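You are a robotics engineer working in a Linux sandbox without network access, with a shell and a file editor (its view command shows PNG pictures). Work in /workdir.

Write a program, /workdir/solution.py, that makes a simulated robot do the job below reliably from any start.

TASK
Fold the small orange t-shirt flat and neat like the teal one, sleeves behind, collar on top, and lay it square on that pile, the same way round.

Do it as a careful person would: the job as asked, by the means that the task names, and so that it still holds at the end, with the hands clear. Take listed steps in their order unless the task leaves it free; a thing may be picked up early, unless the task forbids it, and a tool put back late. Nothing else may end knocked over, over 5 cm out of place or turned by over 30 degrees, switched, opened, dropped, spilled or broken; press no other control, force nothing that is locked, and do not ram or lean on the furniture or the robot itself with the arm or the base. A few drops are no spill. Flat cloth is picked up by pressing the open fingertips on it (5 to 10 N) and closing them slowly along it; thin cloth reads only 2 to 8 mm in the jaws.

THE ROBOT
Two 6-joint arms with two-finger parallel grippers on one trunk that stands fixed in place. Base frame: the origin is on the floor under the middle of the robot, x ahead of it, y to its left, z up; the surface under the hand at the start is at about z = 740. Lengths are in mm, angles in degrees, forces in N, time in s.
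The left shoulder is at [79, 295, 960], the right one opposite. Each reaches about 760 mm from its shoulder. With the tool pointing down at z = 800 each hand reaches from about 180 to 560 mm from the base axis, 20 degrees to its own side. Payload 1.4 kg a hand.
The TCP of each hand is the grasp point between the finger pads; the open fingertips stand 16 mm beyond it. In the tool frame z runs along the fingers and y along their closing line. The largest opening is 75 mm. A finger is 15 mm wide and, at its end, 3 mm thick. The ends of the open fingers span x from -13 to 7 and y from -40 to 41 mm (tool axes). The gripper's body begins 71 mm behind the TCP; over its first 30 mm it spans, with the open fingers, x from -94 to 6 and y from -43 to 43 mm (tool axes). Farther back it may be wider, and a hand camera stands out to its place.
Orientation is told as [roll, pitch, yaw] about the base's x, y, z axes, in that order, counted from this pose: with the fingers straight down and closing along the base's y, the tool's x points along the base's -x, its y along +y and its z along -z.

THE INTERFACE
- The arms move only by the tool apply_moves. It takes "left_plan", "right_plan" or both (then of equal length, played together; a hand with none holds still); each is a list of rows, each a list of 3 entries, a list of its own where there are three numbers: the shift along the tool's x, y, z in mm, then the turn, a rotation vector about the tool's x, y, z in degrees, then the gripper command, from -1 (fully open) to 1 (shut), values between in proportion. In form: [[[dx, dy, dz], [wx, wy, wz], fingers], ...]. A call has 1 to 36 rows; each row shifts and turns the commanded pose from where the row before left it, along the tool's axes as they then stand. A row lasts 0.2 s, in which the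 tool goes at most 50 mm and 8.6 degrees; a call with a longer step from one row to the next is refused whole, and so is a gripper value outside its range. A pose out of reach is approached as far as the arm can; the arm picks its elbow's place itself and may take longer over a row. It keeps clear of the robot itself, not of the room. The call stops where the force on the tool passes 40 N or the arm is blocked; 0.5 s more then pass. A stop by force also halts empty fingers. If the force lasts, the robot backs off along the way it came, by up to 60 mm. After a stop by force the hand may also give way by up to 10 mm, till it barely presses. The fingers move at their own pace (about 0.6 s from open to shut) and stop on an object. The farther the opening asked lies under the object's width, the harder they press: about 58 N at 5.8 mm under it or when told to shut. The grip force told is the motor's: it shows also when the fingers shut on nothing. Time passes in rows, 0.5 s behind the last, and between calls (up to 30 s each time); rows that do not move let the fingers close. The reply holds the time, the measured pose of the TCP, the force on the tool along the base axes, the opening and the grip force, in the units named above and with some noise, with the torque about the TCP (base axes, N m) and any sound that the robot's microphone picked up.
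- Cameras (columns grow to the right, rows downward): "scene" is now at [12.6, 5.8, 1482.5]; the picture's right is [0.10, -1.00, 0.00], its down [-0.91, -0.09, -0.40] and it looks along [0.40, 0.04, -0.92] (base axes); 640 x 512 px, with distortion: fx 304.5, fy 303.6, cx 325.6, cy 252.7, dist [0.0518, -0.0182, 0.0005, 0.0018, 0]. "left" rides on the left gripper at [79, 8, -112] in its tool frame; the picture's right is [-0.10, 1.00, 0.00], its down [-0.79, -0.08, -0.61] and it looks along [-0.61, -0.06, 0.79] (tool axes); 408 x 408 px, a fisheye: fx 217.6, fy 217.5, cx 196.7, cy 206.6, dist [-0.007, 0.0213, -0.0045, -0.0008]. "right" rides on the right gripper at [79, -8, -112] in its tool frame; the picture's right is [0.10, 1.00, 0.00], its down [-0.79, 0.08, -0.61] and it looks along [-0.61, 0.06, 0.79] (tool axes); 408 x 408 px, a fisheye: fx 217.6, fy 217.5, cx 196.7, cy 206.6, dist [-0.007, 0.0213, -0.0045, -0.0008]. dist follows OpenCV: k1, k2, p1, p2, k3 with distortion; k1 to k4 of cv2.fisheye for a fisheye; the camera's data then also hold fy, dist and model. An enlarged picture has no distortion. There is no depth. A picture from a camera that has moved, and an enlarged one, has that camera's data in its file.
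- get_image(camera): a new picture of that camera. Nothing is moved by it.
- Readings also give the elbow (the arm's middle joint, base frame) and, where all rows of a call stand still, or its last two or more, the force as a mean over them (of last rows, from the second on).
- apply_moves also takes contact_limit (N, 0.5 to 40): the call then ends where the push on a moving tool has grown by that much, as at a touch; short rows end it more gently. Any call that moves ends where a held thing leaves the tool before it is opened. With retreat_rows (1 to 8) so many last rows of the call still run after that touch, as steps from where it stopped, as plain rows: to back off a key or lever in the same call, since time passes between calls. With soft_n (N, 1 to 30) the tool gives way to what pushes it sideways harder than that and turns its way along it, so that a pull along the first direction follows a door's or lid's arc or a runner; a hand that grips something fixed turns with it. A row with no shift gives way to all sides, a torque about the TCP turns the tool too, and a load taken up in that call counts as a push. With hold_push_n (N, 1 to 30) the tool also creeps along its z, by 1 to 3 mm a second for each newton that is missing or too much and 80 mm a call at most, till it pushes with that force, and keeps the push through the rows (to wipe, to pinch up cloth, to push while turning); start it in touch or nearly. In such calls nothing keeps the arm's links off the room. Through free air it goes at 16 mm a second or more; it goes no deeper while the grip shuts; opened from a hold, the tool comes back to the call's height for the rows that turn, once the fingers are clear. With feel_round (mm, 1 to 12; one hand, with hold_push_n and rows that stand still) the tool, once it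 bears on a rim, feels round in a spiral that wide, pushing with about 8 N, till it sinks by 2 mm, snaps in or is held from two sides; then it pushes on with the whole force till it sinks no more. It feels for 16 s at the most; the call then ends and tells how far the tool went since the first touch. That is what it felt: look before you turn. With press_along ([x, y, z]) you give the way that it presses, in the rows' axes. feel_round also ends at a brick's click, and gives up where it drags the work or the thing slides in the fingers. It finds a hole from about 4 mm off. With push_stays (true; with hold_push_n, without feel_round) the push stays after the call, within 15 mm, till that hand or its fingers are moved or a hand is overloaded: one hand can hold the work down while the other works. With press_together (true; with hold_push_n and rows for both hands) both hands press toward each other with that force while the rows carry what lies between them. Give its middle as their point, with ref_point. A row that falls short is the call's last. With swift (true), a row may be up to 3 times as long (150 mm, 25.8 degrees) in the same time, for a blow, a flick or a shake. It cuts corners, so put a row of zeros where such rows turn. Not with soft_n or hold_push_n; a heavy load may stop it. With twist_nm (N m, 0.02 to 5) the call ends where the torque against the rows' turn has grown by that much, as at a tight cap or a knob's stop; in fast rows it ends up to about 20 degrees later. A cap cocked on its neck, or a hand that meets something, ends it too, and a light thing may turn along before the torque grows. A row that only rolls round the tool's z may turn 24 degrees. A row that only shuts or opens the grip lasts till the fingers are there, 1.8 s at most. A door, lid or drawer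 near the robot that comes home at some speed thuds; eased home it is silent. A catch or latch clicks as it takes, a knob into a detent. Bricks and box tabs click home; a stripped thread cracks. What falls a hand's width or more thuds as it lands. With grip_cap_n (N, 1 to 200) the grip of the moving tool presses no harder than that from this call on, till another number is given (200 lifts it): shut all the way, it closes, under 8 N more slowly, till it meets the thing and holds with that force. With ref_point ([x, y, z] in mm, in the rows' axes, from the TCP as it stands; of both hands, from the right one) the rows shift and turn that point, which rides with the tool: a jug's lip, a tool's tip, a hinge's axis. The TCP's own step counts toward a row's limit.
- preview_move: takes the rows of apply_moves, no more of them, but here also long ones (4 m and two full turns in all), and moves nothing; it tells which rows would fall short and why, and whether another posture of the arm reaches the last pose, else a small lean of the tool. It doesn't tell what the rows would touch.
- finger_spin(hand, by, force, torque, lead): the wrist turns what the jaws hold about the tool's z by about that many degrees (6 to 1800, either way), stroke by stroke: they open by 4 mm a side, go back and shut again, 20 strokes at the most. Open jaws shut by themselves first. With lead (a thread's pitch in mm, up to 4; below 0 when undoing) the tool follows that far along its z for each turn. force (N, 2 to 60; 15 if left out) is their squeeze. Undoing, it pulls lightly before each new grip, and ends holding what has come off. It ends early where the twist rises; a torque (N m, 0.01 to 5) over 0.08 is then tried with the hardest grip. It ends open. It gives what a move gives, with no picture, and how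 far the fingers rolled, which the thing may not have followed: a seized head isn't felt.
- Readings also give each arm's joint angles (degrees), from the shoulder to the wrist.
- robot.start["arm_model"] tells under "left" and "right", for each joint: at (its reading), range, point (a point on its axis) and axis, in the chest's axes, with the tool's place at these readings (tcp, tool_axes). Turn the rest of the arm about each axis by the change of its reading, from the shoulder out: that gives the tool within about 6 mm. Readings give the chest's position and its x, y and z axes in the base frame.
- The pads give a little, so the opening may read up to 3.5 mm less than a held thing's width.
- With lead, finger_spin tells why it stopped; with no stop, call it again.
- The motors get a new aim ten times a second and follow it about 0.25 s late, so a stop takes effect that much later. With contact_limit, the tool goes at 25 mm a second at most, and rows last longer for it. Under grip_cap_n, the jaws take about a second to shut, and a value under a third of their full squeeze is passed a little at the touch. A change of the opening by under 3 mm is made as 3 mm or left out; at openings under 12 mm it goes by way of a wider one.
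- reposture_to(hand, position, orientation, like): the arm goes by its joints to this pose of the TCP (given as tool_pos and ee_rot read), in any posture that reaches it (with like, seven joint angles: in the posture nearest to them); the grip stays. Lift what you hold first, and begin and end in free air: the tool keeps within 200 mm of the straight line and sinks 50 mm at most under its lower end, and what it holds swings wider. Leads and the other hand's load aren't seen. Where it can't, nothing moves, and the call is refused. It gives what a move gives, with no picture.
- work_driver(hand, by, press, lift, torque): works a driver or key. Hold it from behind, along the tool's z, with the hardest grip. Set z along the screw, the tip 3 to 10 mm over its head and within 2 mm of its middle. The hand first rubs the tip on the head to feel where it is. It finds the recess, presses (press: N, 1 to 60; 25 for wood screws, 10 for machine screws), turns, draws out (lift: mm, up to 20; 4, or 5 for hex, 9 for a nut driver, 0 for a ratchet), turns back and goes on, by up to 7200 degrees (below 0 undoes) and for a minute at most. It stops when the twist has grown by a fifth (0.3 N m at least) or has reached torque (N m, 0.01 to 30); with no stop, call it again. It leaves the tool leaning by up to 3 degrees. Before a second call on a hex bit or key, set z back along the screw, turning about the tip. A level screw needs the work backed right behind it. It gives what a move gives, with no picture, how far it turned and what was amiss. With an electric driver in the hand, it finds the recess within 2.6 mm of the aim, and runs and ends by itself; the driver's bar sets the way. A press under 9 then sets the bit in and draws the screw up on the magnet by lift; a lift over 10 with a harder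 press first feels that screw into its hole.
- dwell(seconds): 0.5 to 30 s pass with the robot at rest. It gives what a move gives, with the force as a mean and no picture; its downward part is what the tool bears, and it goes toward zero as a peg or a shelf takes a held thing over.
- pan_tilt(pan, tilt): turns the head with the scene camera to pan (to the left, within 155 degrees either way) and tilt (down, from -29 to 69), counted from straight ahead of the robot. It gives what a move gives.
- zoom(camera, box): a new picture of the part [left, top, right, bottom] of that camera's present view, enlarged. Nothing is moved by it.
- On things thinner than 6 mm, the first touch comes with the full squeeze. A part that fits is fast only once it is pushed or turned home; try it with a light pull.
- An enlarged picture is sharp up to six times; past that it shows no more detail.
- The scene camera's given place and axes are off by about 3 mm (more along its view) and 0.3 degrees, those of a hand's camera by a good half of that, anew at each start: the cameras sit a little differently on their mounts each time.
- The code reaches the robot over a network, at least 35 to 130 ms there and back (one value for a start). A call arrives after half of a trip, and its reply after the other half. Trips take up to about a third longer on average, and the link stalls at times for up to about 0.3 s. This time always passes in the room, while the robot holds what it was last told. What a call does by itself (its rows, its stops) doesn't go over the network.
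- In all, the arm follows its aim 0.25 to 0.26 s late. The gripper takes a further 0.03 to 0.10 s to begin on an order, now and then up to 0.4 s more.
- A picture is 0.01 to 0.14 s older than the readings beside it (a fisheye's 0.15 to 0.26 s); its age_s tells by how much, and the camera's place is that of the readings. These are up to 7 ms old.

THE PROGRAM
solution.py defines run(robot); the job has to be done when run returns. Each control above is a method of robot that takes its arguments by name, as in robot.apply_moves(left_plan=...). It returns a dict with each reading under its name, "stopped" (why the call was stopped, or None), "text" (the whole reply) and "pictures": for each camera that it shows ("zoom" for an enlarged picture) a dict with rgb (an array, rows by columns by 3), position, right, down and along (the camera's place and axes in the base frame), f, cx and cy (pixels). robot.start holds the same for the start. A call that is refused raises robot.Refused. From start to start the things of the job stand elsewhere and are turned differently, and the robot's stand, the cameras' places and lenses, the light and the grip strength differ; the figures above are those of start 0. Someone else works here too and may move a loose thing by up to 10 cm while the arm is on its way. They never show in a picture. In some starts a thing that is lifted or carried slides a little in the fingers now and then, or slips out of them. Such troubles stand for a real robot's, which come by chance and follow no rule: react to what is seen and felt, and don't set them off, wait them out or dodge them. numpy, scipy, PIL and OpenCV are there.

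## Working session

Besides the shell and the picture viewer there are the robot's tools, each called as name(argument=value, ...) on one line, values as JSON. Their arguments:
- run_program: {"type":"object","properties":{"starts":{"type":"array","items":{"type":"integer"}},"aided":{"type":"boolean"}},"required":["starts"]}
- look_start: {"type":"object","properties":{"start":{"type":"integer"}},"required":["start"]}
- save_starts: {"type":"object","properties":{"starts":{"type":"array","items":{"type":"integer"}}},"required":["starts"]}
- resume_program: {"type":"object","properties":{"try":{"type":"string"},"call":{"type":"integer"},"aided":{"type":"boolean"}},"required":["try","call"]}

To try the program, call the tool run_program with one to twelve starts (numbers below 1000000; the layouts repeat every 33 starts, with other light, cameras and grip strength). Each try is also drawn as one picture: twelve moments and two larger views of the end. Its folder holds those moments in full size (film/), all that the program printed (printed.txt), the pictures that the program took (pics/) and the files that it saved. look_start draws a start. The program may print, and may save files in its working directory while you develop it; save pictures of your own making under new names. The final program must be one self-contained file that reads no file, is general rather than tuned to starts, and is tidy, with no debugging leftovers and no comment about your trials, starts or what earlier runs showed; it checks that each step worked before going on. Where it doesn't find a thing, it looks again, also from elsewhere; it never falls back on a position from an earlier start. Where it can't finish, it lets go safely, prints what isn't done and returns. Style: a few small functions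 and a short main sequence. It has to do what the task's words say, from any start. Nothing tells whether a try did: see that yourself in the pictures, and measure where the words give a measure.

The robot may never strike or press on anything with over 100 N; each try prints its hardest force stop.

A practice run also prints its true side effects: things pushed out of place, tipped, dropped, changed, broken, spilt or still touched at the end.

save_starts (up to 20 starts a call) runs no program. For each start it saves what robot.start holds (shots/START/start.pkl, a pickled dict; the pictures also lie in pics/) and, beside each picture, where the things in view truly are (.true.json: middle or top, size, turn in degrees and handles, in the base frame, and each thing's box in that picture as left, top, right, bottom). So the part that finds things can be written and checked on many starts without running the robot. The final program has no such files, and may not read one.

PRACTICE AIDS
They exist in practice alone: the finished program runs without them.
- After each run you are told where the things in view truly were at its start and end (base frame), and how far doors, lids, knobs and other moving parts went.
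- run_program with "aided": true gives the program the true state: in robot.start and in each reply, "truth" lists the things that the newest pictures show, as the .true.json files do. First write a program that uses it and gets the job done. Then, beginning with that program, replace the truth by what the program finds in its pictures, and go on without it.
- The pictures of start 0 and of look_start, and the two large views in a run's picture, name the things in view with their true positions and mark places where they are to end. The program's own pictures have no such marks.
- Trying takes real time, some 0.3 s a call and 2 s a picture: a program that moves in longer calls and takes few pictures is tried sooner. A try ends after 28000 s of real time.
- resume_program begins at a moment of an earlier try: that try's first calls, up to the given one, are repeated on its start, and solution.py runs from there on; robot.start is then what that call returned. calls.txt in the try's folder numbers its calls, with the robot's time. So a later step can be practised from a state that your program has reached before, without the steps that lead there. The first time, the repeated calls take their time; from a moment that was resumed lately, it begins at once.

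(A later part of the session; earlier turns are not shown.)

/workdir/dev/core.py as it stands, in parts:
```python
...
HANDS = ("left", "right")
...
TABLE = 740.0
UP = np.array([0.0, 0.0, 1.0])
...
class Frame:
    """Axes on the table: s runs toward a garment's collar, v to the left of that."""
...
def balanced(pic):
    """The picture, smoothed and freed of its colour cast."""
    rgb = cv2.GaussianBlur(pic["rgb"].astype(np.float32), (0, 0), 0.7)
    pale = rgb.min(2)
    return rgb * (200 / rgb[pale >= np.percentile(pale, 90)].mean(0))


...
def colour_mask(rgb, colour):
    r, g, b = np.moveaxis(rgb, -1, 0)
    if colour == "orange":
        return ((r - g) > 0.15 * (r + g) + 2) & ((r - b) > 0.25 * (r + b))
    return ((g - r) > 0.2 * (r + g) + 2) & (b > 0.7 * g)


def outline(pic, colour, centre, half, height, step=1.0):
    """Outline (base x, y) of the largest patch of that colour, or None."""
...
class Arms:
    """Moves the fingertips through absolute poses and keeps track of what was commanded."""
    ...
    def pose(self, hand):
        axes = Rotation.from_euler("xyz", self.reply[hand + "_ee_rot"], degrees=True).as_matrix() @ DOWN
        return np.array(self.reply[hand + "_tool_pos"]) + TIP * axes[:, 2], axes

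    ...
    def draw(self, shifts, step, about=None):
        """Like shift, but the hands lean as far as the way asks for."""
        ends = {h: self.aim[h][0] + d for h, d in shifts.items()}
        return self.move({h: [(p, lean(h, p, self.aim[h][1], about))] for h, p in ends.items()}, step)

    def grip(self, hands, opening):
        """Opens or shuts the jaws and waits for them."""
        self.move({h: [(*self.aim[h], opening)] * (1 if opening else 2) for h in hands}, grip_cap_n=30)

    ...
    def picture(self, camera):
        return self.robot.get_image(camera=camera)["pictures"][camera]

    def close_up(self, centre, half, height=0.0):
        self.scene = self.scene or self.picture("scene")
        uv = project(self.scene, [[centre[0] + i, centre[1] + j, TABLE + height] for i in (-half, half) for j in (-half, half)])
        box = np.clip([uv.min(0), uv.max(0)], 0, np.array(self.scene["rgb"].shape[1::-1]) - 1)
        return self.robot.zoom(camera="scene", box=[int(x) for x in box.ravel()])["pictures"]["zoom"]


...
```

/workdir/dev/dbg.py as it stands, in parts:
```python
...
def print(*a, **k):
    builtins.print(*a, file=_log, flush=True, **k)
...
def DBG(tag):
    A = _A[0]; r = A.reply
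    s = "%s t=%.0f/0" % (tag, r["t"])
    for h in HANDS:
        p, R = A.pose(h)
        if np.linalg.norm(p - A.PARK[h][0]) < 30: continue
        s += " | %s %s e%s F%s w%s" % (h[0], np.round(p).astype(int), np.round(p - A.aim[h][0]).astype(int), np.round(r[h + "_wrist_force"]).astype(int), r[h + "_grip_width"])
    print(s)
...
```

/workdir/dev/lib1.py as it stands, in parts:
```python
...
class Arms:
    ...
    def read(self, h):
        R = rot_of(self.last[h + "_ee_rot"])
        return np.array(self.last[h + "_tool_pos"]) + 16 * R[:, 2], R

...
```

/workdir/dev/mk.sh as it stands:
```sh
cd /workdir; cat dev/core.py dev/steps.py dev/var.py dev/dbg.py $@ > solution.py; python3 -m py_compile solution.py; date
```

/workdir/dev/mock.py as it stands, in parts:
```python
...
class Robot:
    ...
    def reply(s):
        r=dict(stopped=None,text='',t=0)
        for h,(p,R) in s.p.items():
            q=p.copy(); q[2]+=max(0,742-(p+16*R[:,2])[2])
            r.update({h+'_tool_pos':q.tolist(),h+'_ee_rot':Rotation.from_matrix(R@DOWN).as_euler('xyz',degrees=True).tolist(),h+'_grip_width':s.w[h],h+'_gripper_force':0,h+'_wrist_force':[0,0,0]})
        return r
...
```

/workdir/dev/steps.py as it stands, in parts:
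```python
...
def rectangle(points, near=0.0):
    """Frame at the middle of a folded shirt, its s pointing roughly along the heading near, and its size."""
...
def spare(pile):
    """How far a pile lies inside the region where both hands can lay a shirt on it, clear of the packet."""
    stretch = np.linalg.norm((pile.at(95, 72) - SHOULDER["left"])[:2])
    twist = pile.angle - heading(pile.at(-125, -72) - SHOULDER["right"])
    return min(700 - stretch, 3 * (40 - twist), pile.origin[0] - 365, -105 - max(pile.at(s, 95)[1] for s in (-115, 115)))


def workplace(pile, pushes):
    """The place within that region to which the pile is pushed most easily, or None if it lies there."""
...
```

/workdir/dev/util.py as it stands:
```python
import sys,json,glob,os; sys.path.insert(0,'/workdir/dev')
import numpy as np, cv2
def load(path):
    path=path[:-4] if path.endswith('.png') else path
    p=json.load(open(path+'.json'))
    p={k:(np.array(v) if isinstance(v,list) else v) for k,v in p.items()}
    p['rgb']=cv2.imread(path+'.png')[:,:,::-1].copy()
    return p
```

View /workdir/dev/o1.png

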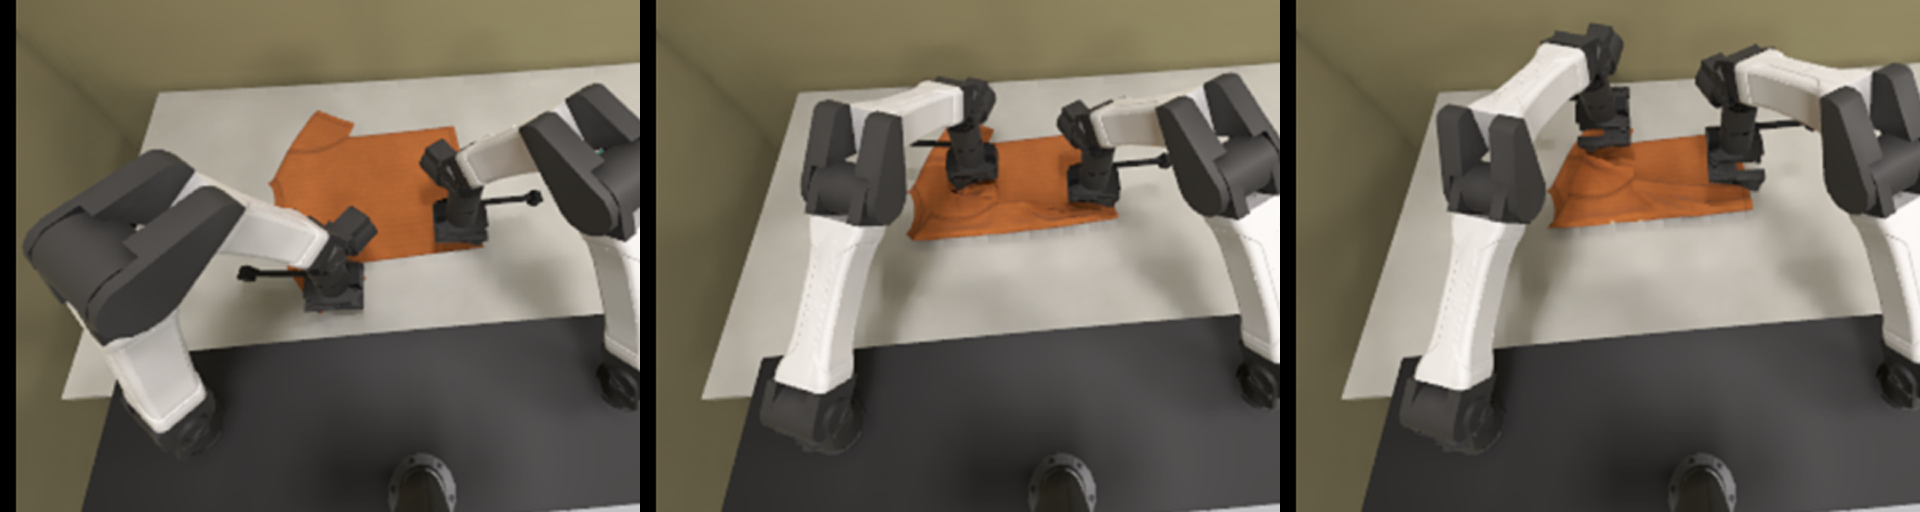

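```bash
cd /workdir/runs; sed -n 36,60p 080_start1024/calls.txt | tr '\n' ';'; echo; sed -n 36,60p 080_start1026/calls.txt | tr '\n' ';'; echo; ls 080_start1025; cd ../dev; cat var.py | tail -5; python3 - <<'E'
import cv2,numpy as np
P='/workdir/runs/080_start1025/film/'
ims=[cv2.imread(P+f) for f in ['09_64s.png','10_69s.png']]
print(ims[0].shape)
ims=[cv2.resize(i[90:250,160:360],(900,720),interpolation=cv2.INTER_CUBIC) for i in ims]
cv2.imwrite('/workdir/dev/o1.png',np.hstack(ims))
E
```

```text
36 41.4 s apply_moves;37 41.5 s get_image;38 41.7 s get_image;39 44.7 s apply_moves;40 47.4 s apply_moves;41 48.3 s apply_moves;42 51.3 s apply_moves;43 52.5 s apply_moves;44 54.5 s apply_moves;45 55.5 s apply_moves;46 57.1 s apply_moves;47 58.1 s apply_moves;48 62.7 s apply_moves;49 62.8 s get_image;50 62.9 s zoom;51 67.2 s apply_moves;52 67.3 s get_image;53 68.5 s apply_moves;54 69.9 s apply_moves;55 70.7 s apply_moves;56 72.2 s apply_moves;57 73.2 s apply_moves;58 74.1 s apply_moves;59 75.1 s apply_moves;60 76.3 s apply_moves;
36 41.3 s apply_moves;37 42.1 s apply_moves;38 42.2 s get_image;39 42.4 s get_image;40 43.3 s apply_moves;41 44.1 s apply_moves;42 45.1 s apply_moves;43 45.9 s apply_moves;44 46.7 s apply_moves;45 46.8 s get_image;46 49.6 s apply_moves;47 52.3 s apply_moves;48 53.1 s apply_moves;49 56.1 s apply_moves;50 57.0 s apply_moves;51 58.9 s apply_moves;52 59.8 s apply_moves;53 61.0 s apply_moves;54 62.0 s apply_moves;55 66.6 s apply_moves;56 66.6 s get_image;57 66.8 s zoom;58 71.2 s apply_moves;59 71.2 s get_image;60 72.3 s apply_moves;
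calls.txt
film
film.png
pics
printed.txt
solution.py
VAR = {}
(400, 640, 3)
```

View /workdir/dev/o1.png

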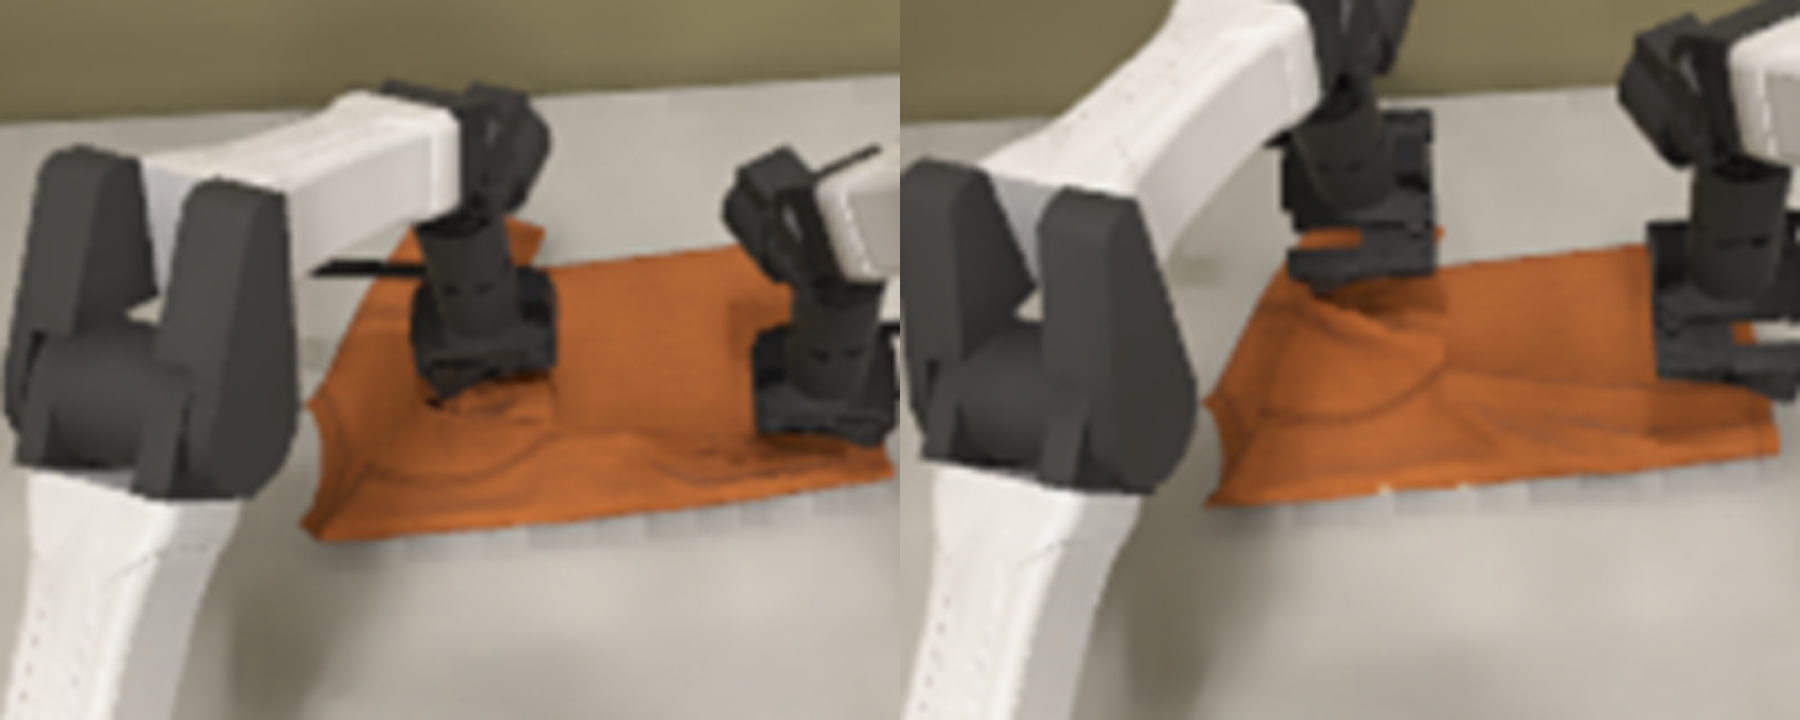

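```bash
cd /workdir/dev && cat > exp_rel.py <<'E'
def run(robot):
    arms = Arms(robot)
    def show(tag):
        DBG(tag); print("   ", arms.reply["text"][:600].replace("\n", " | ")); arms.picture("left"); arms.scene = arms.picture("scene"); arms.close_up(arms.pose("left")[0], 150)
    show("start")
    f = Frame((495, -155), 90)
    arms.grip(HANDS, 14); show("open14")
    arms.draw({"left": -90 * f.v, "right": -25 * f.v}, 15, f.s); show("wiped")
    arms.draw(dict.fromkeys(HANDS, 35 * UP), 20, f.s); show("up")
    arms.grip(HANDS, 75); show("open")
    arms.draw({h: UP * max(TABLE + 100 - arms.aim[h][0][2], 1.0) for h in HANDS}, 30); show("high")
E
bash mk.sh dev/exp_rel.py
```

```text
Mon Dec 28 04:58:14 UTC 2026
```

resume_program(try="080_start1025", call=49)

```text
start 1025: the program ran to its end; ended at 72 s after 23 calls; force stops 0; side effects: none; picture: runs/081_start1025/film.png
truly, at the start (base frame, mm): small orange t-shirt middle [428.0, 81.0, 742.0], its own corners (two of the hem, then the upper outer ends) [[642.0, 269.0, 742.0], [675.0, -62.0, 742.0], [338.0, -181.0, 743.0], [289.0, 321.0, 743.0]], the middle of its top edge [226.0, 62.0, 742.0], 100% lying open; folded teal t-shirt middle [430.0, -476.0, 771.0], turned 121.0 degrees; folded yellow t-shirt middle [418.0, -471.0, 750.0], turned 119.0 degrees
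truly, at the end (base frame, mm): small orange t-shirt middle [531.0, 79.0, 745.0], its own corners (two of the hem, then the upper outer ends) [[660.0, -143.0, 742.0], [482.0, -154.0, 759.0], [585.0, 185.0, 757.0], [726.0, 206.0, 742.0]], the middle of its top edge [470.0, 276.0, 742.0], 69% lying open; folded teal t-shirt middle [430.0, -476.0, 771.0], turned 121.0 degrees; folded yellow t-shirt middle [418.0, -471.0, 750.0], turned 119.0 degrees
```

```bash
cd /workdir/runs/081_start1025; cut -c1-700 log.txt; ls pics | grep png | tr '\n' ' '; python3 - <<'E'
import cv2,numpy as np,glob
L=sorted(glob.glob('pics/*_left.png'))[-6:]; Z=sorted(glob.glob('pics/*_zoom.png'))[-6:]
r=lambda f: cv2.resize(cv2.imread(f),(600,600),interpolation=cv2.INTER_CUBIC)
cv2.imwrite('/workdir/dev/o1.png',np.vstack([np.hstack([r(f) for f in L[:3]]),np.hstack([r(f) for f in L[3:]])]))
cv2.imwrite('/workdir/dev/o2.png',np.vstack([np.hstack([r(f) for f in Z[:3]]),np.hstack([r(f) for f in Z[3:]])]))
E
```

```text
{}
start t=58/0 | l [510 180 758] e[0 0 0] F[-3  1  1] w2.0 | r [ 444 -143  757] e[0 0 0] F[-2 -2  0] w3.2
    t: 58.4 | left_tool_pos: [509.7, 180.1, 773.6] | left_ee_rot: [0.0, 0.2, -87.2] | left_wrist_force: [-2.7, 1.3, 1.0] | left_torque: [0.03, 0.04, 0.03] | left_grip_width: 2.0 | left_gripper_force: 30.5 | left_joint angles: [20.0, 58.0, 0.0, 65.8, 56.2, 90.2, -67.2] | left_elbow: [288.9, 216.8, 1099.9] | right_tool_pos: [444.1, -143.1, 773.0] | right_ee_rot: [-0.1, -0.2, 92.2] | right_wrist_force: [-2.3, -1.5, -0.2] | right_torque: [0.01, 0.06, -0.02] | right_grip_width: 3.2 | right_gripper_force: 30.6 | right_joint angles: [27.7, 47.0, 0.0, 86.9, 46.0, 89.9, -64.6] | right_elbow: [249.0, -201.0, 1140.0] | left joints allow a tu
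over t=58/0 | l [510 180 758] e[0 0 0] F[-3  1  1] w2.0 | r [ 444 -143  757] e[0 0 0] F[-2 -2  0] w3.2
open14 t=64/0 | l [512 180 758] e[2 0 0] F[-2  1  2] w14.0 | r [ 446 -143  757] e[2 0 0] F[0 0 0] w14.3
    t: 64.4 | left_tool_pos: [511.6, 179.9, 773.6] | left_ee_rot: [0.2, 0.1, -87.5] | left_wrist_force: [-1.6, 0.9, 1.5] | left_mean force: [-2.36, 0.69, 0.43] | left_torque: [0.02, -0.02, 0.03] | left_grip_width: 14.0 | left_gripper_force: 0.0 | left_joint angles: [20.0, 58.2, 0.0, 65.4, 56.3, 90.2, -67.5] | left_elbow: [290.1, 217.0, 1099.2] | right_tool_pos: [445.9, -143.0, 773.4] | right_ee_rot: [-0.2, -0.3, 92.5] | right_wrist_force: [-0.3, -0.5, 0.1] | right_mean force: [-1.6, -0.55, 0.4] | right_torque: [0.01, 0.01, 0.0] | right_grip_width: 14.3 | right_gripper_force: 0.0 | right_joint angles: [27.6, 47.1, 0.0, 86.6, 46.0, 
wiped t=67/0 | l [601 177 757] e[ 2 -3  0] F[-3  1  1] w14.0 | r [ 472 -141  757] e[3 2 0] F[-2  0  0] w14.3
    t: 66.9 | left_tool_pos: [598.0, 177.3, 772.9] | left_ee_rot: [12.0, -1.0, -87.4] | left_wrist_force: [-3.4, 1.2, 1.4] | left_torque: [-0.01, 0.05, 0.0] | left_grip_width: 14.0 | left_gripper_force: 0.0 | left_joint angles: [18.1, 70.0, 0.0, 43.2, 55.2, 93.2, -69.5] | left_elbow: [315.0, 217.1, 1050.1] | right_tool_pos: [472.0, -141.5, 773.4] | right_ee_rot: [-0.3, -0.3, 92.4] | right_wrist_force: [-1.6, -0.2, 0.3] | right_torque: [0.01, -0.04, -0.04] | right_grip_width: 14.3 | right_gripper_force: 0.0 | right_joint angles: [26.2, 51.9, 0.0, 77.4, 50.3, 89.9, -66.2] | right_elbow: [263.8, -199.1, 1123.0] | left joints allow a 
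up t=68/0 | l [597 180 777] e[ -2   0 -15] F[ 2 -1 -1] w14.0 | r [ 468 -145  782] e[ -1  -2 -10] F[0 0 0] w14.3
    t: 68.3 | left_tool_pos: [593.9, 180.0, 793.0] | left_ee_rot: [12.5, -0.6, -87.3] | left_wrist_force: [2.0, -0.7, -1.2] | left_torque: [0.0, -0.01, 0.01] | left_grip_width: 14.0 | left_gripper_force: 0.4 | left_joint angles: [18.1, 66.2, 0.0, 46.3, 55.6, 93.9, -69.5] | left_elbow: [308.9, 218.9, 1067.0] | right_tool_pos: [468.6, -144.7, 797.7] | right_ee_rot: [1.2, 0.4, 92.4] | right_wrist_force: [-0.3, -0.2, 0.2] | right_torque: [0.03, 0.02, -0.05] | right_grip_width: 14.3 | right_gripper_force: 0.0 | right_joint angles: [26.1, 50.2, 0.0, 74.7, 56.3, 89.9, -66.4] | right_elbow: [259.9, -202.0, 1128.9] | left joints allow a tu
open t=70/0 | l [598 181 780] e[ -1   1 -13] F[ 2  0 -2] w75.0 | r [ 469 -144  783] e[ 0 -1 -9] F[1 0 0] w75.0
    t: 69.8 | left_tool_pos: [594.9, 180.9, 795.1] | left_ee_rot: [12.9, -0.7, -87.5] | left_wrist_force: [2.0, 0.0, -1.9] | left_mean force: [1.4, -0.7, -0.32] | left_torque: [-0.03, 0.02, 0.03] | left_grip_width: 75.0 | left_gripper_force: 0.1 | left_joint angles: [18.0, 65.6, 0.0, 47.1, 55.0, 93.9, -69.7] | left_elbow: [307.8, 219.0, 1069.1] | right_tool_pos: [469.5, -144.4, 798.8] | right_ee_rot: [0.9, 0.3, 92.4] | right_wrist_force: [1.4, 0.0, 0.0] | right_mean force: [0.42, 0.92, -0.58] | right_torque: [0.0, 0.0, -0.01] | right_grip_width: 75.0 | right_gripper_force: 0.0 | right_joint angles: [26.0, 50.1, 0.0, 74.7, 56.2, 89
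high t=71/0 | l [600 179 826] e[  0  -1 -14] F[0 0 0] w75.0 | r [ 469 -145  832] e[ 0 -2 -8] F[-1  1 -1] w75.0
    t: 71.2 | left_tool_pos: [595.7, 179.6, 841.1] | left_ee_rot: [14.8, -1.2, -87.6] | left_wrist_force: [0.1, -0.2, -0.5] | left_torque: [-0.04, -0.03, 0.0] | left_grip_width: 75.0 | left_gripper_force: 0.0 | left_joint angles: [18.2, 61.1, 0.0, 45.7, 59.0, 94.1, -69.7] | left_elbow: [297.9, 222.0, 1088.0] | right_tool_pos: [469.3, -145.1, 847.6] | right_ee_rot: [0.9, 0.3, 92.4] | right_wrist_force: [-0.9, 0.8, -1.0] | right_torque: [0.0, 0.03, -0.03] | right_grip_width: 75.0 | right_gripper_force: 0.1 | right_joint angles: [26.0, 46.3, 0.0, 69.9, 64.7, 89.9, -66.4] | right_elbow: [250.1, -207.1, 1142.1] | left joints allow a tu
060_left.png 061_scene.png 062_zoom.png 065_left.png 066_scene.png 067_zoom.png 069_left.png 070_scene.png 071_zoom.png 073_left.png 074_scene.png 075_zoom.png 077_left.png 078_scene.png 079_zoom.png 081_left.png 082_scene.png 083_zoom.png 
```

View /workdir/dev/o1.png

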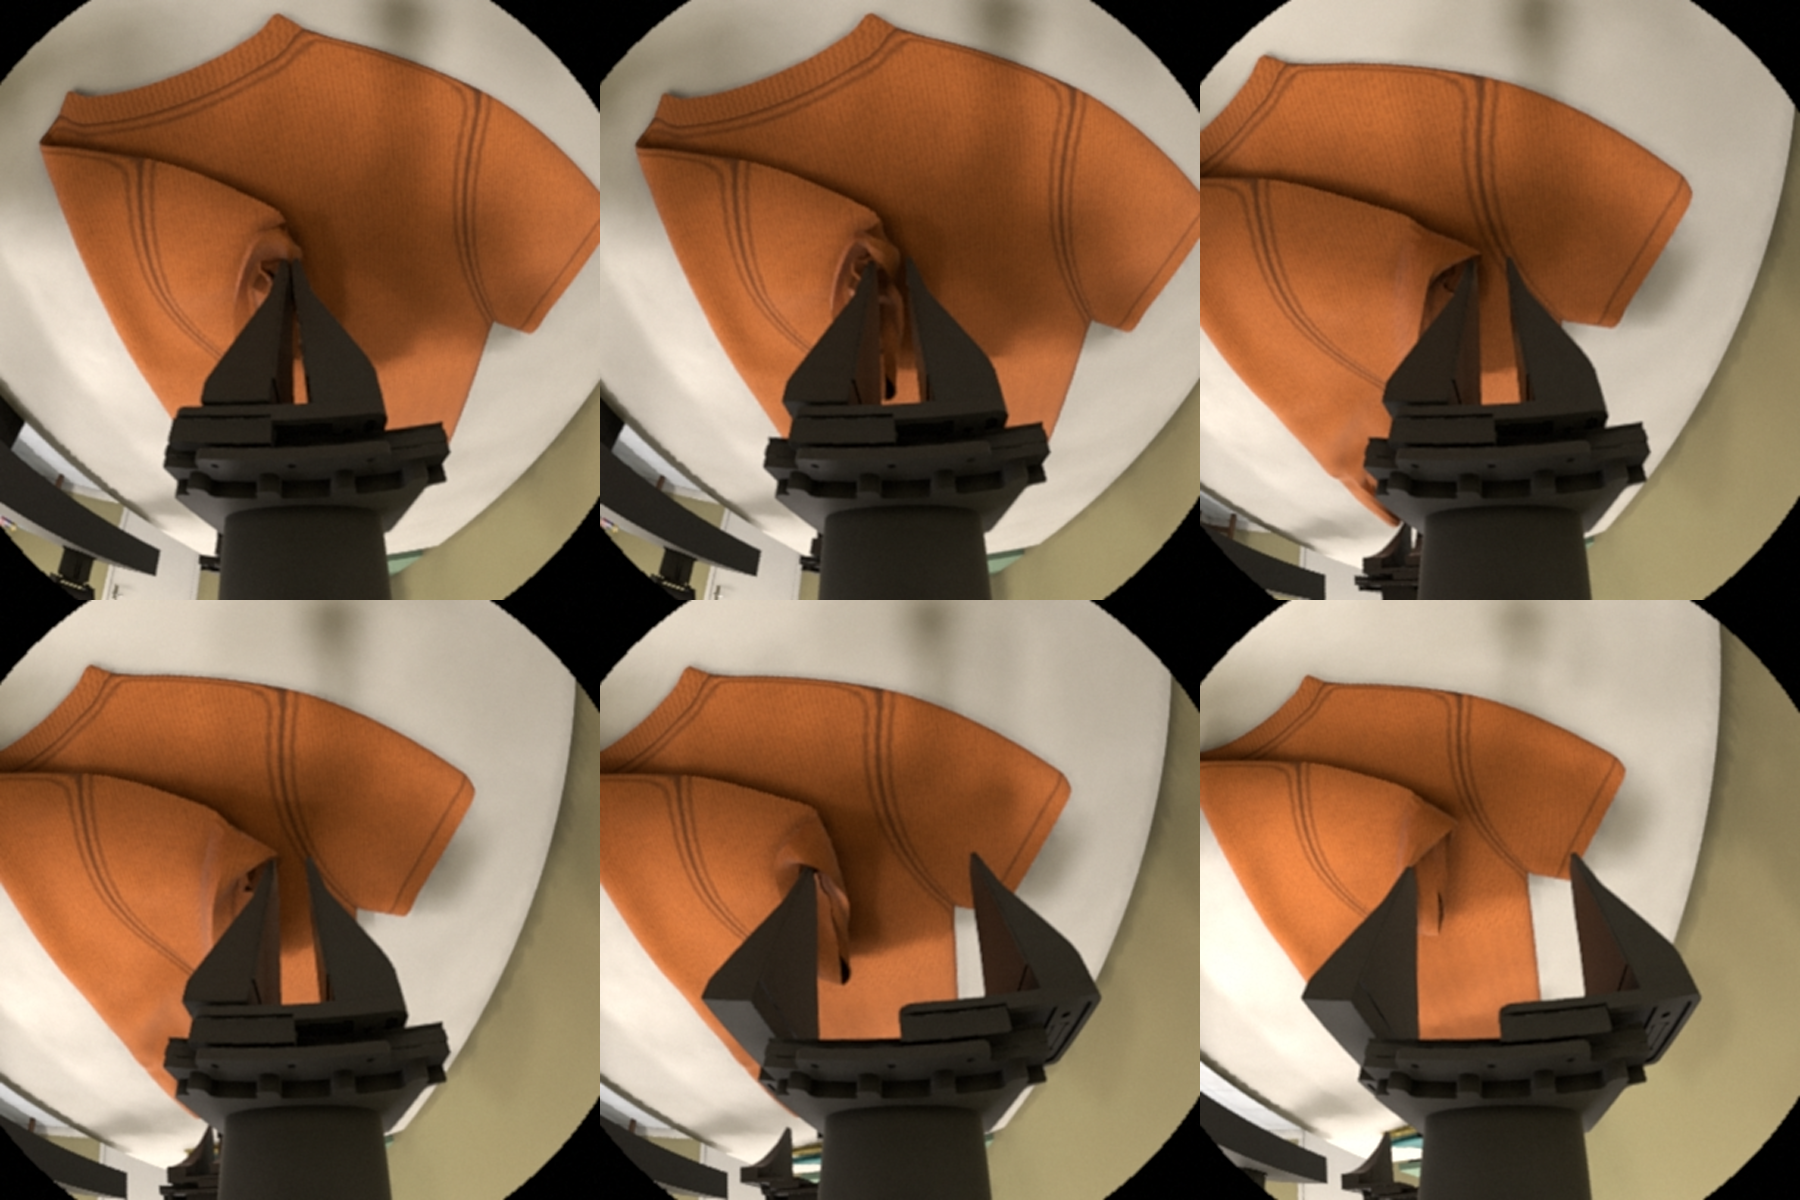

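```bash
cd /workdir/runs; cat > ../dev/longs.py <<'E'
import glob,sys,re
for run in sys.argv[1].split(','):
  for d in sorted(glob.glob(f'/workdir/runs/{run}_start*')):
    rows=[l.split() for l in open(d+'/calls.txt')]
    t=[float(r[1]) for r in rows]; k=[r[3] for r in rows]
    dt=[t[0]]+[b-a for a,b in zip(t,t[1:])]
    out=[]
    for i in range(len(dt)-5):
        if 2.3<dt[i]<3.6 and 2.3<dt[i+1]<3.6 and dt[i+2]<1.3 and k[i]==k[i+1]=='apply_moves' and k[i-1]=='get_image':
            out.append("%d:"%(i+1)+",".join("%.1f"%x for x in dt[i+3:i+ (6 if len(out)<2 else 10)]))
    print(d[-13:], "  ".join(out[:3]))
E
python3 ../dev/longs.py 075,076,077,078,079,080
```

```text
/075_start213 40:3.0,5.6,1.4  89:3.0,1.0,1.4  126:3.9,0.0,0.2,1.5,1.0,1.2,1.0
/075_start226 46:3.0,1.0,1.7  91:3.0,1.0,1.6  133:3.8,0.1,0.1,1.6,5.6,1.7,1.1
/075_start235 58:3.0,1.1,1.5  106:3.0,5.7,1.6  146:4.0,0.1,0.1,1.5,5.6,1.3,1.0
/075_start236 44:3.1,1.0,1.6  84:3.1,1.0,1.4  121:3.9,0.1,0.2,1.5,5.7,1.7,1.0
/075_start237 40:3.0,1.0,1.3  88:3.0,1.2,1.5  125:3.8,0.1,0.1,1.4,5.6,1.1,1.0
/075_start241 46:3.2,5.5,1.7
/075_start242 44:3.0,5.9,1.5  92:3.0,0.9,1.4  129:1.1,1.2,4.7,0.1,0.1,5.1,0.0
/075_start244 40:3.0,1.0,1.7  87:3.0,0.8,1.4
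/075_start245 44:2.9,1.0,1.4  127:3.7,0.1,0.0
/075_start247 49:3.1,5.6,1.7  98:3.1,5.6,1.5  135:3.8,0.2,0.1,1.5,1.0,1.3,1.0
/075_start251 32:3.0,5.6,1.4  73:3.0,5.5,1.4  114:3.7,0.1,0.1,1.4,5.6,1.2,1.0
/075_start253 41:3.0,5.6,1.6  82:3.0,1.0,1.4  121:3.8,0.1,0.1,1.4,5.6,1.2,1.0
/076_start226 47:3.0,1.0,1.3  95:3.0,1.0,1.6  131:3.8,0.1,0.1,1.4,5.6,1.2,1.0
/076_start236 45:3.0,1.0,1.7  92:3.0,1.1,1.6  129:3.8,0.1,0.2,1.5,1.0,1.4,1.1
/076_start241 46:3.2,1.0,1.5  93:3.0,5.5,1.4  159:3.8,0.0,0.1,1.7,0.9,1.2,0.9
/076_start245 43:3.0,0.9,1.4  91:3.0,0.9,1.6
/076_start254 45:3.0,5.6,1.6  94:3.0,5.6,1.6  136:3.8,0.1,0.2,1.5,0.8,1.2,1.0
/076_start255 85:3.0,5.5,1.4  121:3.8,0.0,0.1
/076_start256 42:2.9,5.6,1.6  82:3.0,5.5,1.4  126:3.8,0.0,0.1,1.6,1.0,1.1,1.0
/076_start257 47:3.1,1.0,1.6  94:3.0,5.7,1.6  131:3.8,0.2,0.1,1.5,0.8,1.2,1.1
/076_start258 40:3.0,1.0,1.6  125:3.8,0.0,0.1  168:2.1,3.4,3.2,0.0,0.1,1.6,0.8
/076_start260 128:3.8,0.0,0.1  171:2.0,4.2,3.1
/076_start261 47:2.9,0.8,1.5  95:3.0,5.5,1.4  133:3.8,0.1,0.0,1.6,5.6,1.7,0.9
/076_start263 47:3.0,1.0,1.6  95:3.1,5.5,2.0  132:3.8,0.1,0.2,1.4,5.6,1.2,1.0
077_start1000 46:3.2,0.9,1.4  94:3.0,5.6,1.6  153:3.7,0.1,0.1,1.7,0.8,1.2,1.0
077_start1001 43:3.0,5.5,1.6  91:3.0,5.6,1.3  128:3.8,0.0,0.1,1.4,5.6,1.1,1.0
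077_start1002 72:3.0,1.0,1.3  114:3.0,5.6,1.4  155:1.5,4.7,0.1,0.1,5.3,0.0,1.1
077_start1003 87:3.0,5.5,1.4
077_start1004 43:3.0,5.6,1.5  91:3.1,1.0,1.4  132:3.8,0.1,0.2,1.7,5.6,1.2,1.1
077_start1005 45:3.0,1.0,1.5  92:3.1,5.6,1.9  152:3.9,0.1,0.2,1.5,1.0,1.3,1.0
077_start1006 48:3.0,0.9,1.7  90:3.0,1.0,1.3  127:4.0,0.0,0.1,1.4,0.9,1.2,0.9
077_start1007 45:3.2,1.0,1.5
077_start1008 46:3.0,0.8,1.5  94:3.1,1.2,1.6  132:3.8,0.1,0.1,2.2,5.6,1.2,1.1
077_start1009 44:3.0,0.9,1.6  92:3.0,5.5,1.6  129:3.7,0.1,0.0,1.4,0.9,1.2,0.9
077_start1010 39:3.0,1.0,1.4  81:2.9,1.0,1.4  117:3.8,0.1,0.1,1.7,1.0,1.1,1.0
077_start1011 48:3.0,5.6,1.6  97:3.0,5.6,1.6  134:3.8,0.2,0.1,1.5,1.0,1.2,1.0
078_start1000 41:3.2,1.0,1.8  90:3.0,0.9,1.8
078_start1003 79:2.9,0.9,1.8
078_start1004 43:3.0,5.6,2.0  84:3.0,1.1,1.6
078_start1006 49:3.0,1.0,1.9  97:3.0,0.9,1.8
078_start1007 45:3.0,5.6,1.9  86:3.0,1.1,1.8
078_start1010 45:3.0,0.9,1.8  93:2.9,1.0,1.6
/078_start254 45:3.0,5.6,1.8  93:3.0,1.0,1.6
/078_start257 48:3.0,1.1,1.8  89:3.0,1.1,1.8
/078_start258 40:3.0,1.0,1.8
/078_start260 
/078_start261 45:3.0,1.0,1.7  93:2.9,0.8,1.6
/078_start263 41:3.0,5.6,1.8  88:3.0,1.0,1.8
079_start1012 46:2.9,1.0,1.8  92:3.0,1.0,1.5  129:3.8,0.1,0.1,1.6,5.6,1.1,1.0
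079_start1013 87:3.0,1.1,1.6  124:4.0,0.1,0.1  162:2.1,3.7,3.0,0.1,0.3,1.5,0.8
079_start1014 91:3.0,5.5,1.4  127:3.8,0.0,0.1  165:2.1,4.0,2.9,0.1,0.1,1.5,0.7
079_start1015 44:3.1,0.8,2.1  85:3.0,1.1,1.6  129:3.8,0.2,0.1,1.8,5.7,1.2,1.1
079_start1016 39:3.1,5.6,2.1  80:3.0,1.0,1.7  117:3.8,0.2,0.1,1.7,1.0,1.3,1.0
079_start1017 48:3.1,1.2,1.8  94:3.0,5.7,1.6  130:3.9,0.1,0.2,1.4,1.1,1.2,1.1
079_start1018 59:3.0,1.1,2.0  106:3.1,1.0,1.6  162:3.8,0.2,0.1,1.5,1.1,1.2,1.0
079_start1019 126:3.8,0.0,0.1  169:2.0,4.1,3.0
079_start1020 40:3.0,5.6,1.8  82:3.0,0.9,1.4  121:3.8,0.1,0.1,1.7,1.0,1.1,1.0
079_start1021 46:3.1,1.0,1.9  133:3.8,0.2,0.2  183:2.1,3.7,3.2,0.1,0.2,1.6,0.8
079_start1022 47:2.9,5.6,1.8  95:3.0,1.0,1.3  137:3.8,0.0,0.1,1.6,5.6,1.1,1.0
079_start1023 43:3.1,1.0,1.9  84:3.0,1.1,1.4  122:3.8,0.3,0.2,1.5,1.0,1.3,1.0
080_start1024 39:3.0,1.2,2.0  86:3.0,5.6,1.6  122:3.8,0.1,0.1,1.4,5.6,1.2,1.0
080_start1025 46:3.0,5.6,2.1
080_start1026 46:3.0,0.9,1.9  88:2.9,1.4,1.5  124:3.8,0.1,0.1,1.6,5.6,1.2,1.0
080_start1027 58:3.0,5.7,1.8  104:3.0,1.0,1.5  144:4.0,0.1,0.1,1.7,1.0,1.2,1.1
080_start1028 44:2.9,0.8,2.0  84:3.0,5.6,1.3  121:3.9,0.0,0.1,1.4,0.8,1.2,0.9
080_start1029 45:3.0,1.0,2.1  86:3.0,5.5,1.4  123:3.8,0.0,0.1,1.4,1.0,1.1,1.0
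080_start1030 45:2.9,5.7,1.8  84:3.0,5.5,1.6  120:3.7,0.1,0.1,1.6,1.0,1.1,1.1
080_start1031 31:3.0,5.6,1.8  109:3.8,0.1,0.1  147:2.1,4.4,3.4,0.1,0.1,1.3,0.8
080_start1032 125:3.8,0.1,0.0
080_start1033 40:2.9,1.0,1.8  88:2.9,1.0,1.6  146:3.9,0.0,0.1,2.0,1.0,1.2,1.0
080_start1034 39:3.0,0.8,2.0  85:3.0,1.0,1.4  128:3.8,0.1,0.1,1.7,1.0,1.2,1.0
080_start1035 38:3.0,5.5,1.8  86:3.0,0.9,1.6  128:3.8,0.0,0.1,1.5,1.0,1.1,1.0
```

```bash
cd /workdir/runs/080_start1034; python3 - <<'E'
import cv2,numpy as np,glob
fs=['163_scene','177_scene','189_scene','201_scene','206_scene','225_scene','237_scene','251_scene']
ims=[]
for f in fs:
    im=cv2.imread('pics/'+f+'.png')[90:350,200:560]; im=cv2.resize(im,(486,351),interpolation=cv2.INTER_CUBIC); cv2.putText(im,f,(3,14),0,0.5,(0,0,255),1,cv2.LINE_AA); ims.append(im)
for f in ['202_zoom','204_zoom','226_zoom','238_zoom']:
    im=cv2.resize(cv2.imread('pics/'+f+'.png'),(486,351+100)); cv2.putText(im,f,(3,14),0,0.5,(0,0,255),1,cv2.LINE_AA); ims.append(im)
cv2.imwrite('/workdir/dev/o2.png',np.vstack([np.hstack(ims[i:i+4]) for i in (0,4,8)]))
E
```

```text
(no output)
```

View /workdir/dev/o2.png

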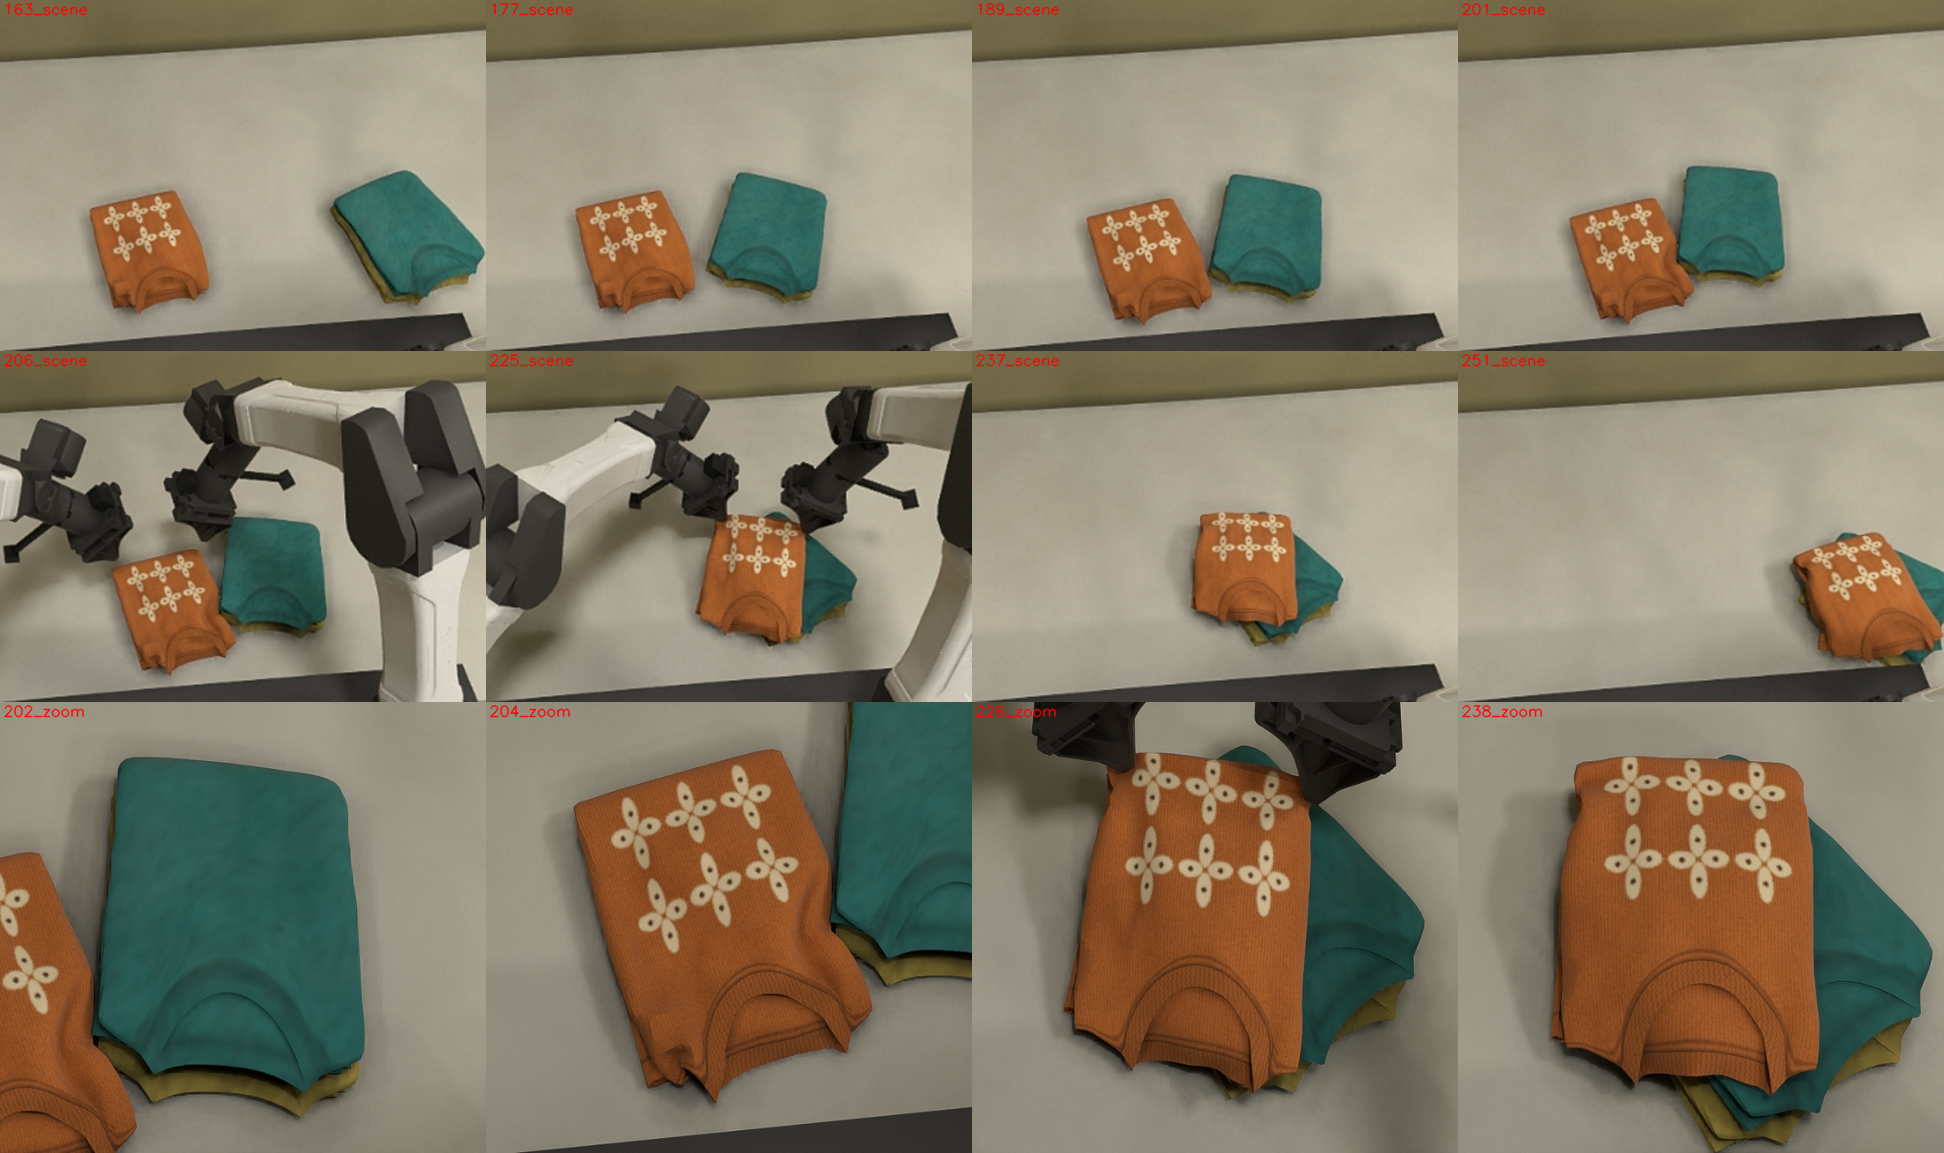

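```bash
cd /workdir/dev; cat > pushes.py <<'E'
# usage: pushes.py runs : pile frames and goals from the pictures
from util import *
exec(open('/workdir/dev/core.py').read()+open('/workdir/dev/steps.py').read())
for run in sys.argv[1].split(','):
  for d in sorted(glob.glob(f'/workdir/runs/{run}_start*')):
    fs=sorted(glob.glob(d+'/pics/*_zoom.png')); out=[]; near=0; n=-2
    for i,f in enumerate(fs):
        p=load(f); b=balanced(p); h,w=b.shape[:2]; c=b[h//3:2*h//3,w//3:2*w//3]
        if colour_mask(c,'teal').mean()<0.6: continue
        n+=1
        if n<1-1 or i<2: continue
        r=outline(p,'teal',(450,-300),500,36,4.0); c=(r.max(0)+r.min(0))/2; o=outline(p,'teal',c,200,36)
        fr,size=rectangle(o,near)
        k=len(out)-1
        g=workplace(fr,max(k,0))
        out.append("[%.0f %.0f %.0f sp%.0f]"%(*fr.origin[:2],fr.angle,spare(fr))+("" if g is None else "->(%.0f %.0f %.0f)"%(*g.origin[:2],g.angle)))
        last=(i,o)
    if not out: continue
    p=load(fs[last[0]+1]); r=outline(p,'orange',(350,0),300,14,2.0)
    box,sz=rectangle(r)
    print(d.split('start')[-1]," ".join(out[1:]),"| packet %.0f %.0f %.0f"%(*box.origin[:2],box.angle),"ymin %.0f"%r[:,1].min(),"gap %.0f"%cKDTree(r).query(last[1])[0].min())
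E
python3 pushes.py 077,079,080; cd ../runs/080_start1034;  python3 - <<'E'
import cv2,numpy as np,glob
r=lambda f: cv2.resize(cv2.imread('pics/'+f),(600,600),interpolation=cv2.INTER_CUBIC)
cv2.imwrite('/workdir/dev/o1.png',np.hstack([r(f) for f in ['211_left.png','212_right.png','217_left.png']]))
E
```

```text
1000 [468 -469 12 sp-135]->(430 -290 12) [427 -295 10 sp23] | packet 332 20 21 ymin -76 gap 143
1001 [335 -460 18 sp-104]->(390 -250 -16) [369 -252 -23 sp4] | packet 342 -4 10 ymin -98 gap 39
1002 [427 -485 28 sp-104]->(390 -310 4) [389 -318 -0 sp8] | packet 349 9 10 ymin -88 gap 136
1003 [305 -451 4 sp-76]->(390 -250 -16) [361 -237 -18 sp-4]->(380 -330 4) | packet 335 8 3 ymin -78 gap 46
1004 [438 -495 -22 sp-210]->(450 -280 16) [481 -276 9 sp-2] | packet 330 7 11 ymin -88 gap 123
1005 [553 -338 10 sp-95]->(510 -250 20) [509 -249 15 sp7] | packet 359 18 4 ymin -74 gap 106
1006 [435 -285 11 sp27] [435 -285 11 sp27] | packet 343 7 -2 ymin -82 gap 112
1007 [367 -507 -12 sp-163]->(390 -300 0) [395 -292 -2 sp20] | packet 329 -11 3 ymin -108 gap 89
1008 [355 -299 -12 sp-10]->(390 -250 -16) [374 -244 -13 sp9] | packet 322 16 13 ymin -82 gap 58
1009 [355 -369 25 sp-79]->(380 -230 -8) [371 -236 -9 sp6] | packet 341 7 4 ymin -88 gap 45
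1010 [467 -318 1 sp-41]->(460 -270 12) [464 -268 11 sp20] [464 -268 11 sp20] | packet 346 2 7 ymin -92 gap 106
1011 [442 -330 32 sp-56]->(410 -260 16) [422 -278 13 sp33] | packet 341 5 0 ymin -84 gap 106
1012 [352 -362 -18 sp-42]->(390 -250 -16) [389 -253 -17 sp24] | packet 325 17 9 ymin -76 gap 68
1013 [351 -327 2 sp-14]->(390 -250 -16) [377 -268 -15 sp12] | packet 341 18 6 ymin -72 gap 85
1014 [417 -552 -5 sp-213]->(410 -300 8) [413 -284 6 sp33] | packet 337 14 17 ymin -96 gap 110
1015 [555 -479 19 sp-181]->(480 -260 20) [479 -251 13 sp24] | packet 333 -15 4 ymin -108 gap 75
1016 [444 -424 2 sp-106]->(430 -300 12) [425 -283 12 sp33] | packet 330 5 6 ymin -92 gap 117
1017 [336 -466 21 sp-113]->(390 -250 -16) [379 -245 -15 sp14] | packet 341 14 3 ymin -80 gap 54
1018 [326 -396 -13 sp-48]->(390 -250 -16) [395 -246 -16 sp19] | packet 347 -3 6 ymin -102 gap 39
1019 [432 -345 9 sp-21]->(420 -290 12) [426 -297 4 sp11] | packet 334 11 10 ymin -86 gap 127
1020 [437 -392 30 sp-77]->(400 -290 12) [409 -291 5 sp27] | packet 336 -9 6 ymin -106 gap 101
1021 [401 -362 -20 sp-74]->(410 -280 0) [419 -272 -0 sp23] | packet 325 8 13 ymin -94 gap 89
1022 [308 -513 -4 sp-124]->(390 -250 -16) [388 -256 -19 sp19] | packet 337 25 13 ymin -76 gap 72
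1023 [435 -383 24 sp-54]->(410 -300 8) [416 -303 5 sp14] | packet 320 -18 2 ymin -112 gap 107
1024 [357 -399 7 sp-36]->(390 -290 -4) [371 -287 -2 sp6] | packet 333 17 4 ymin -74 gap 121
1026 [376 -432 25 sp-95]->(390 -300 0) [356 -303 0 sp-9]->(380 -250 -12) [361 -242 -8 sp-4] | packet 334 1 12 ymin -98 gap 41
1027 [388 -373 1 sp-33]->(390 -300 0) [388 -291 -1 sp23] | packet 324 34 23 ymin -80 gap 120
1028 [416 -563 19 sp-173]->(390 -280 -8) [385 -301 -8 sp8] | packet 339 11 0 ymin -80 gap 117
1029 [435 -285 -28 sp-51]->(450 -230 -4) [453 -235 -10 sp6] | packet 333 21 5 ymin -68 gap 68
1030 [408 -405 10 sp-53]->(390 -310 8) [391 -303 7 sp26] | packet 336 1 11 ymin -98 gap 123
1031 [409 -391 18 sp-48]->(390 -310 8) [386 -307 7 sp21] | packet 346 14 11 ymin -88 gap 136
1032 [364 -293 -6 sp-1]->(390 -240 -8) [374 -240 -13 sp9] | packet 338 18 13 ymin -82 gap 52
1033 [465 -478 12 sp-140]->(430 -300 12) [422 -301 9 sp19] | packet 317 23 19 ymin -86 gap 144
1034 [337 -451 18 sp-100]->(390 -250 -16) [354 -239 -23 sp-11]->(380 -270 -16) [350 -261 -18 sp-15]->(380 -230 -8) [380 -223 -12 sp1] | packet 329 -38 12 ymin -138 gap 0
1035 [433 -478 28 sp-100]->(390 -310 4) [391 -315 -0 sp9] | packet 343 14 8 ymin -86 gap 136
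```

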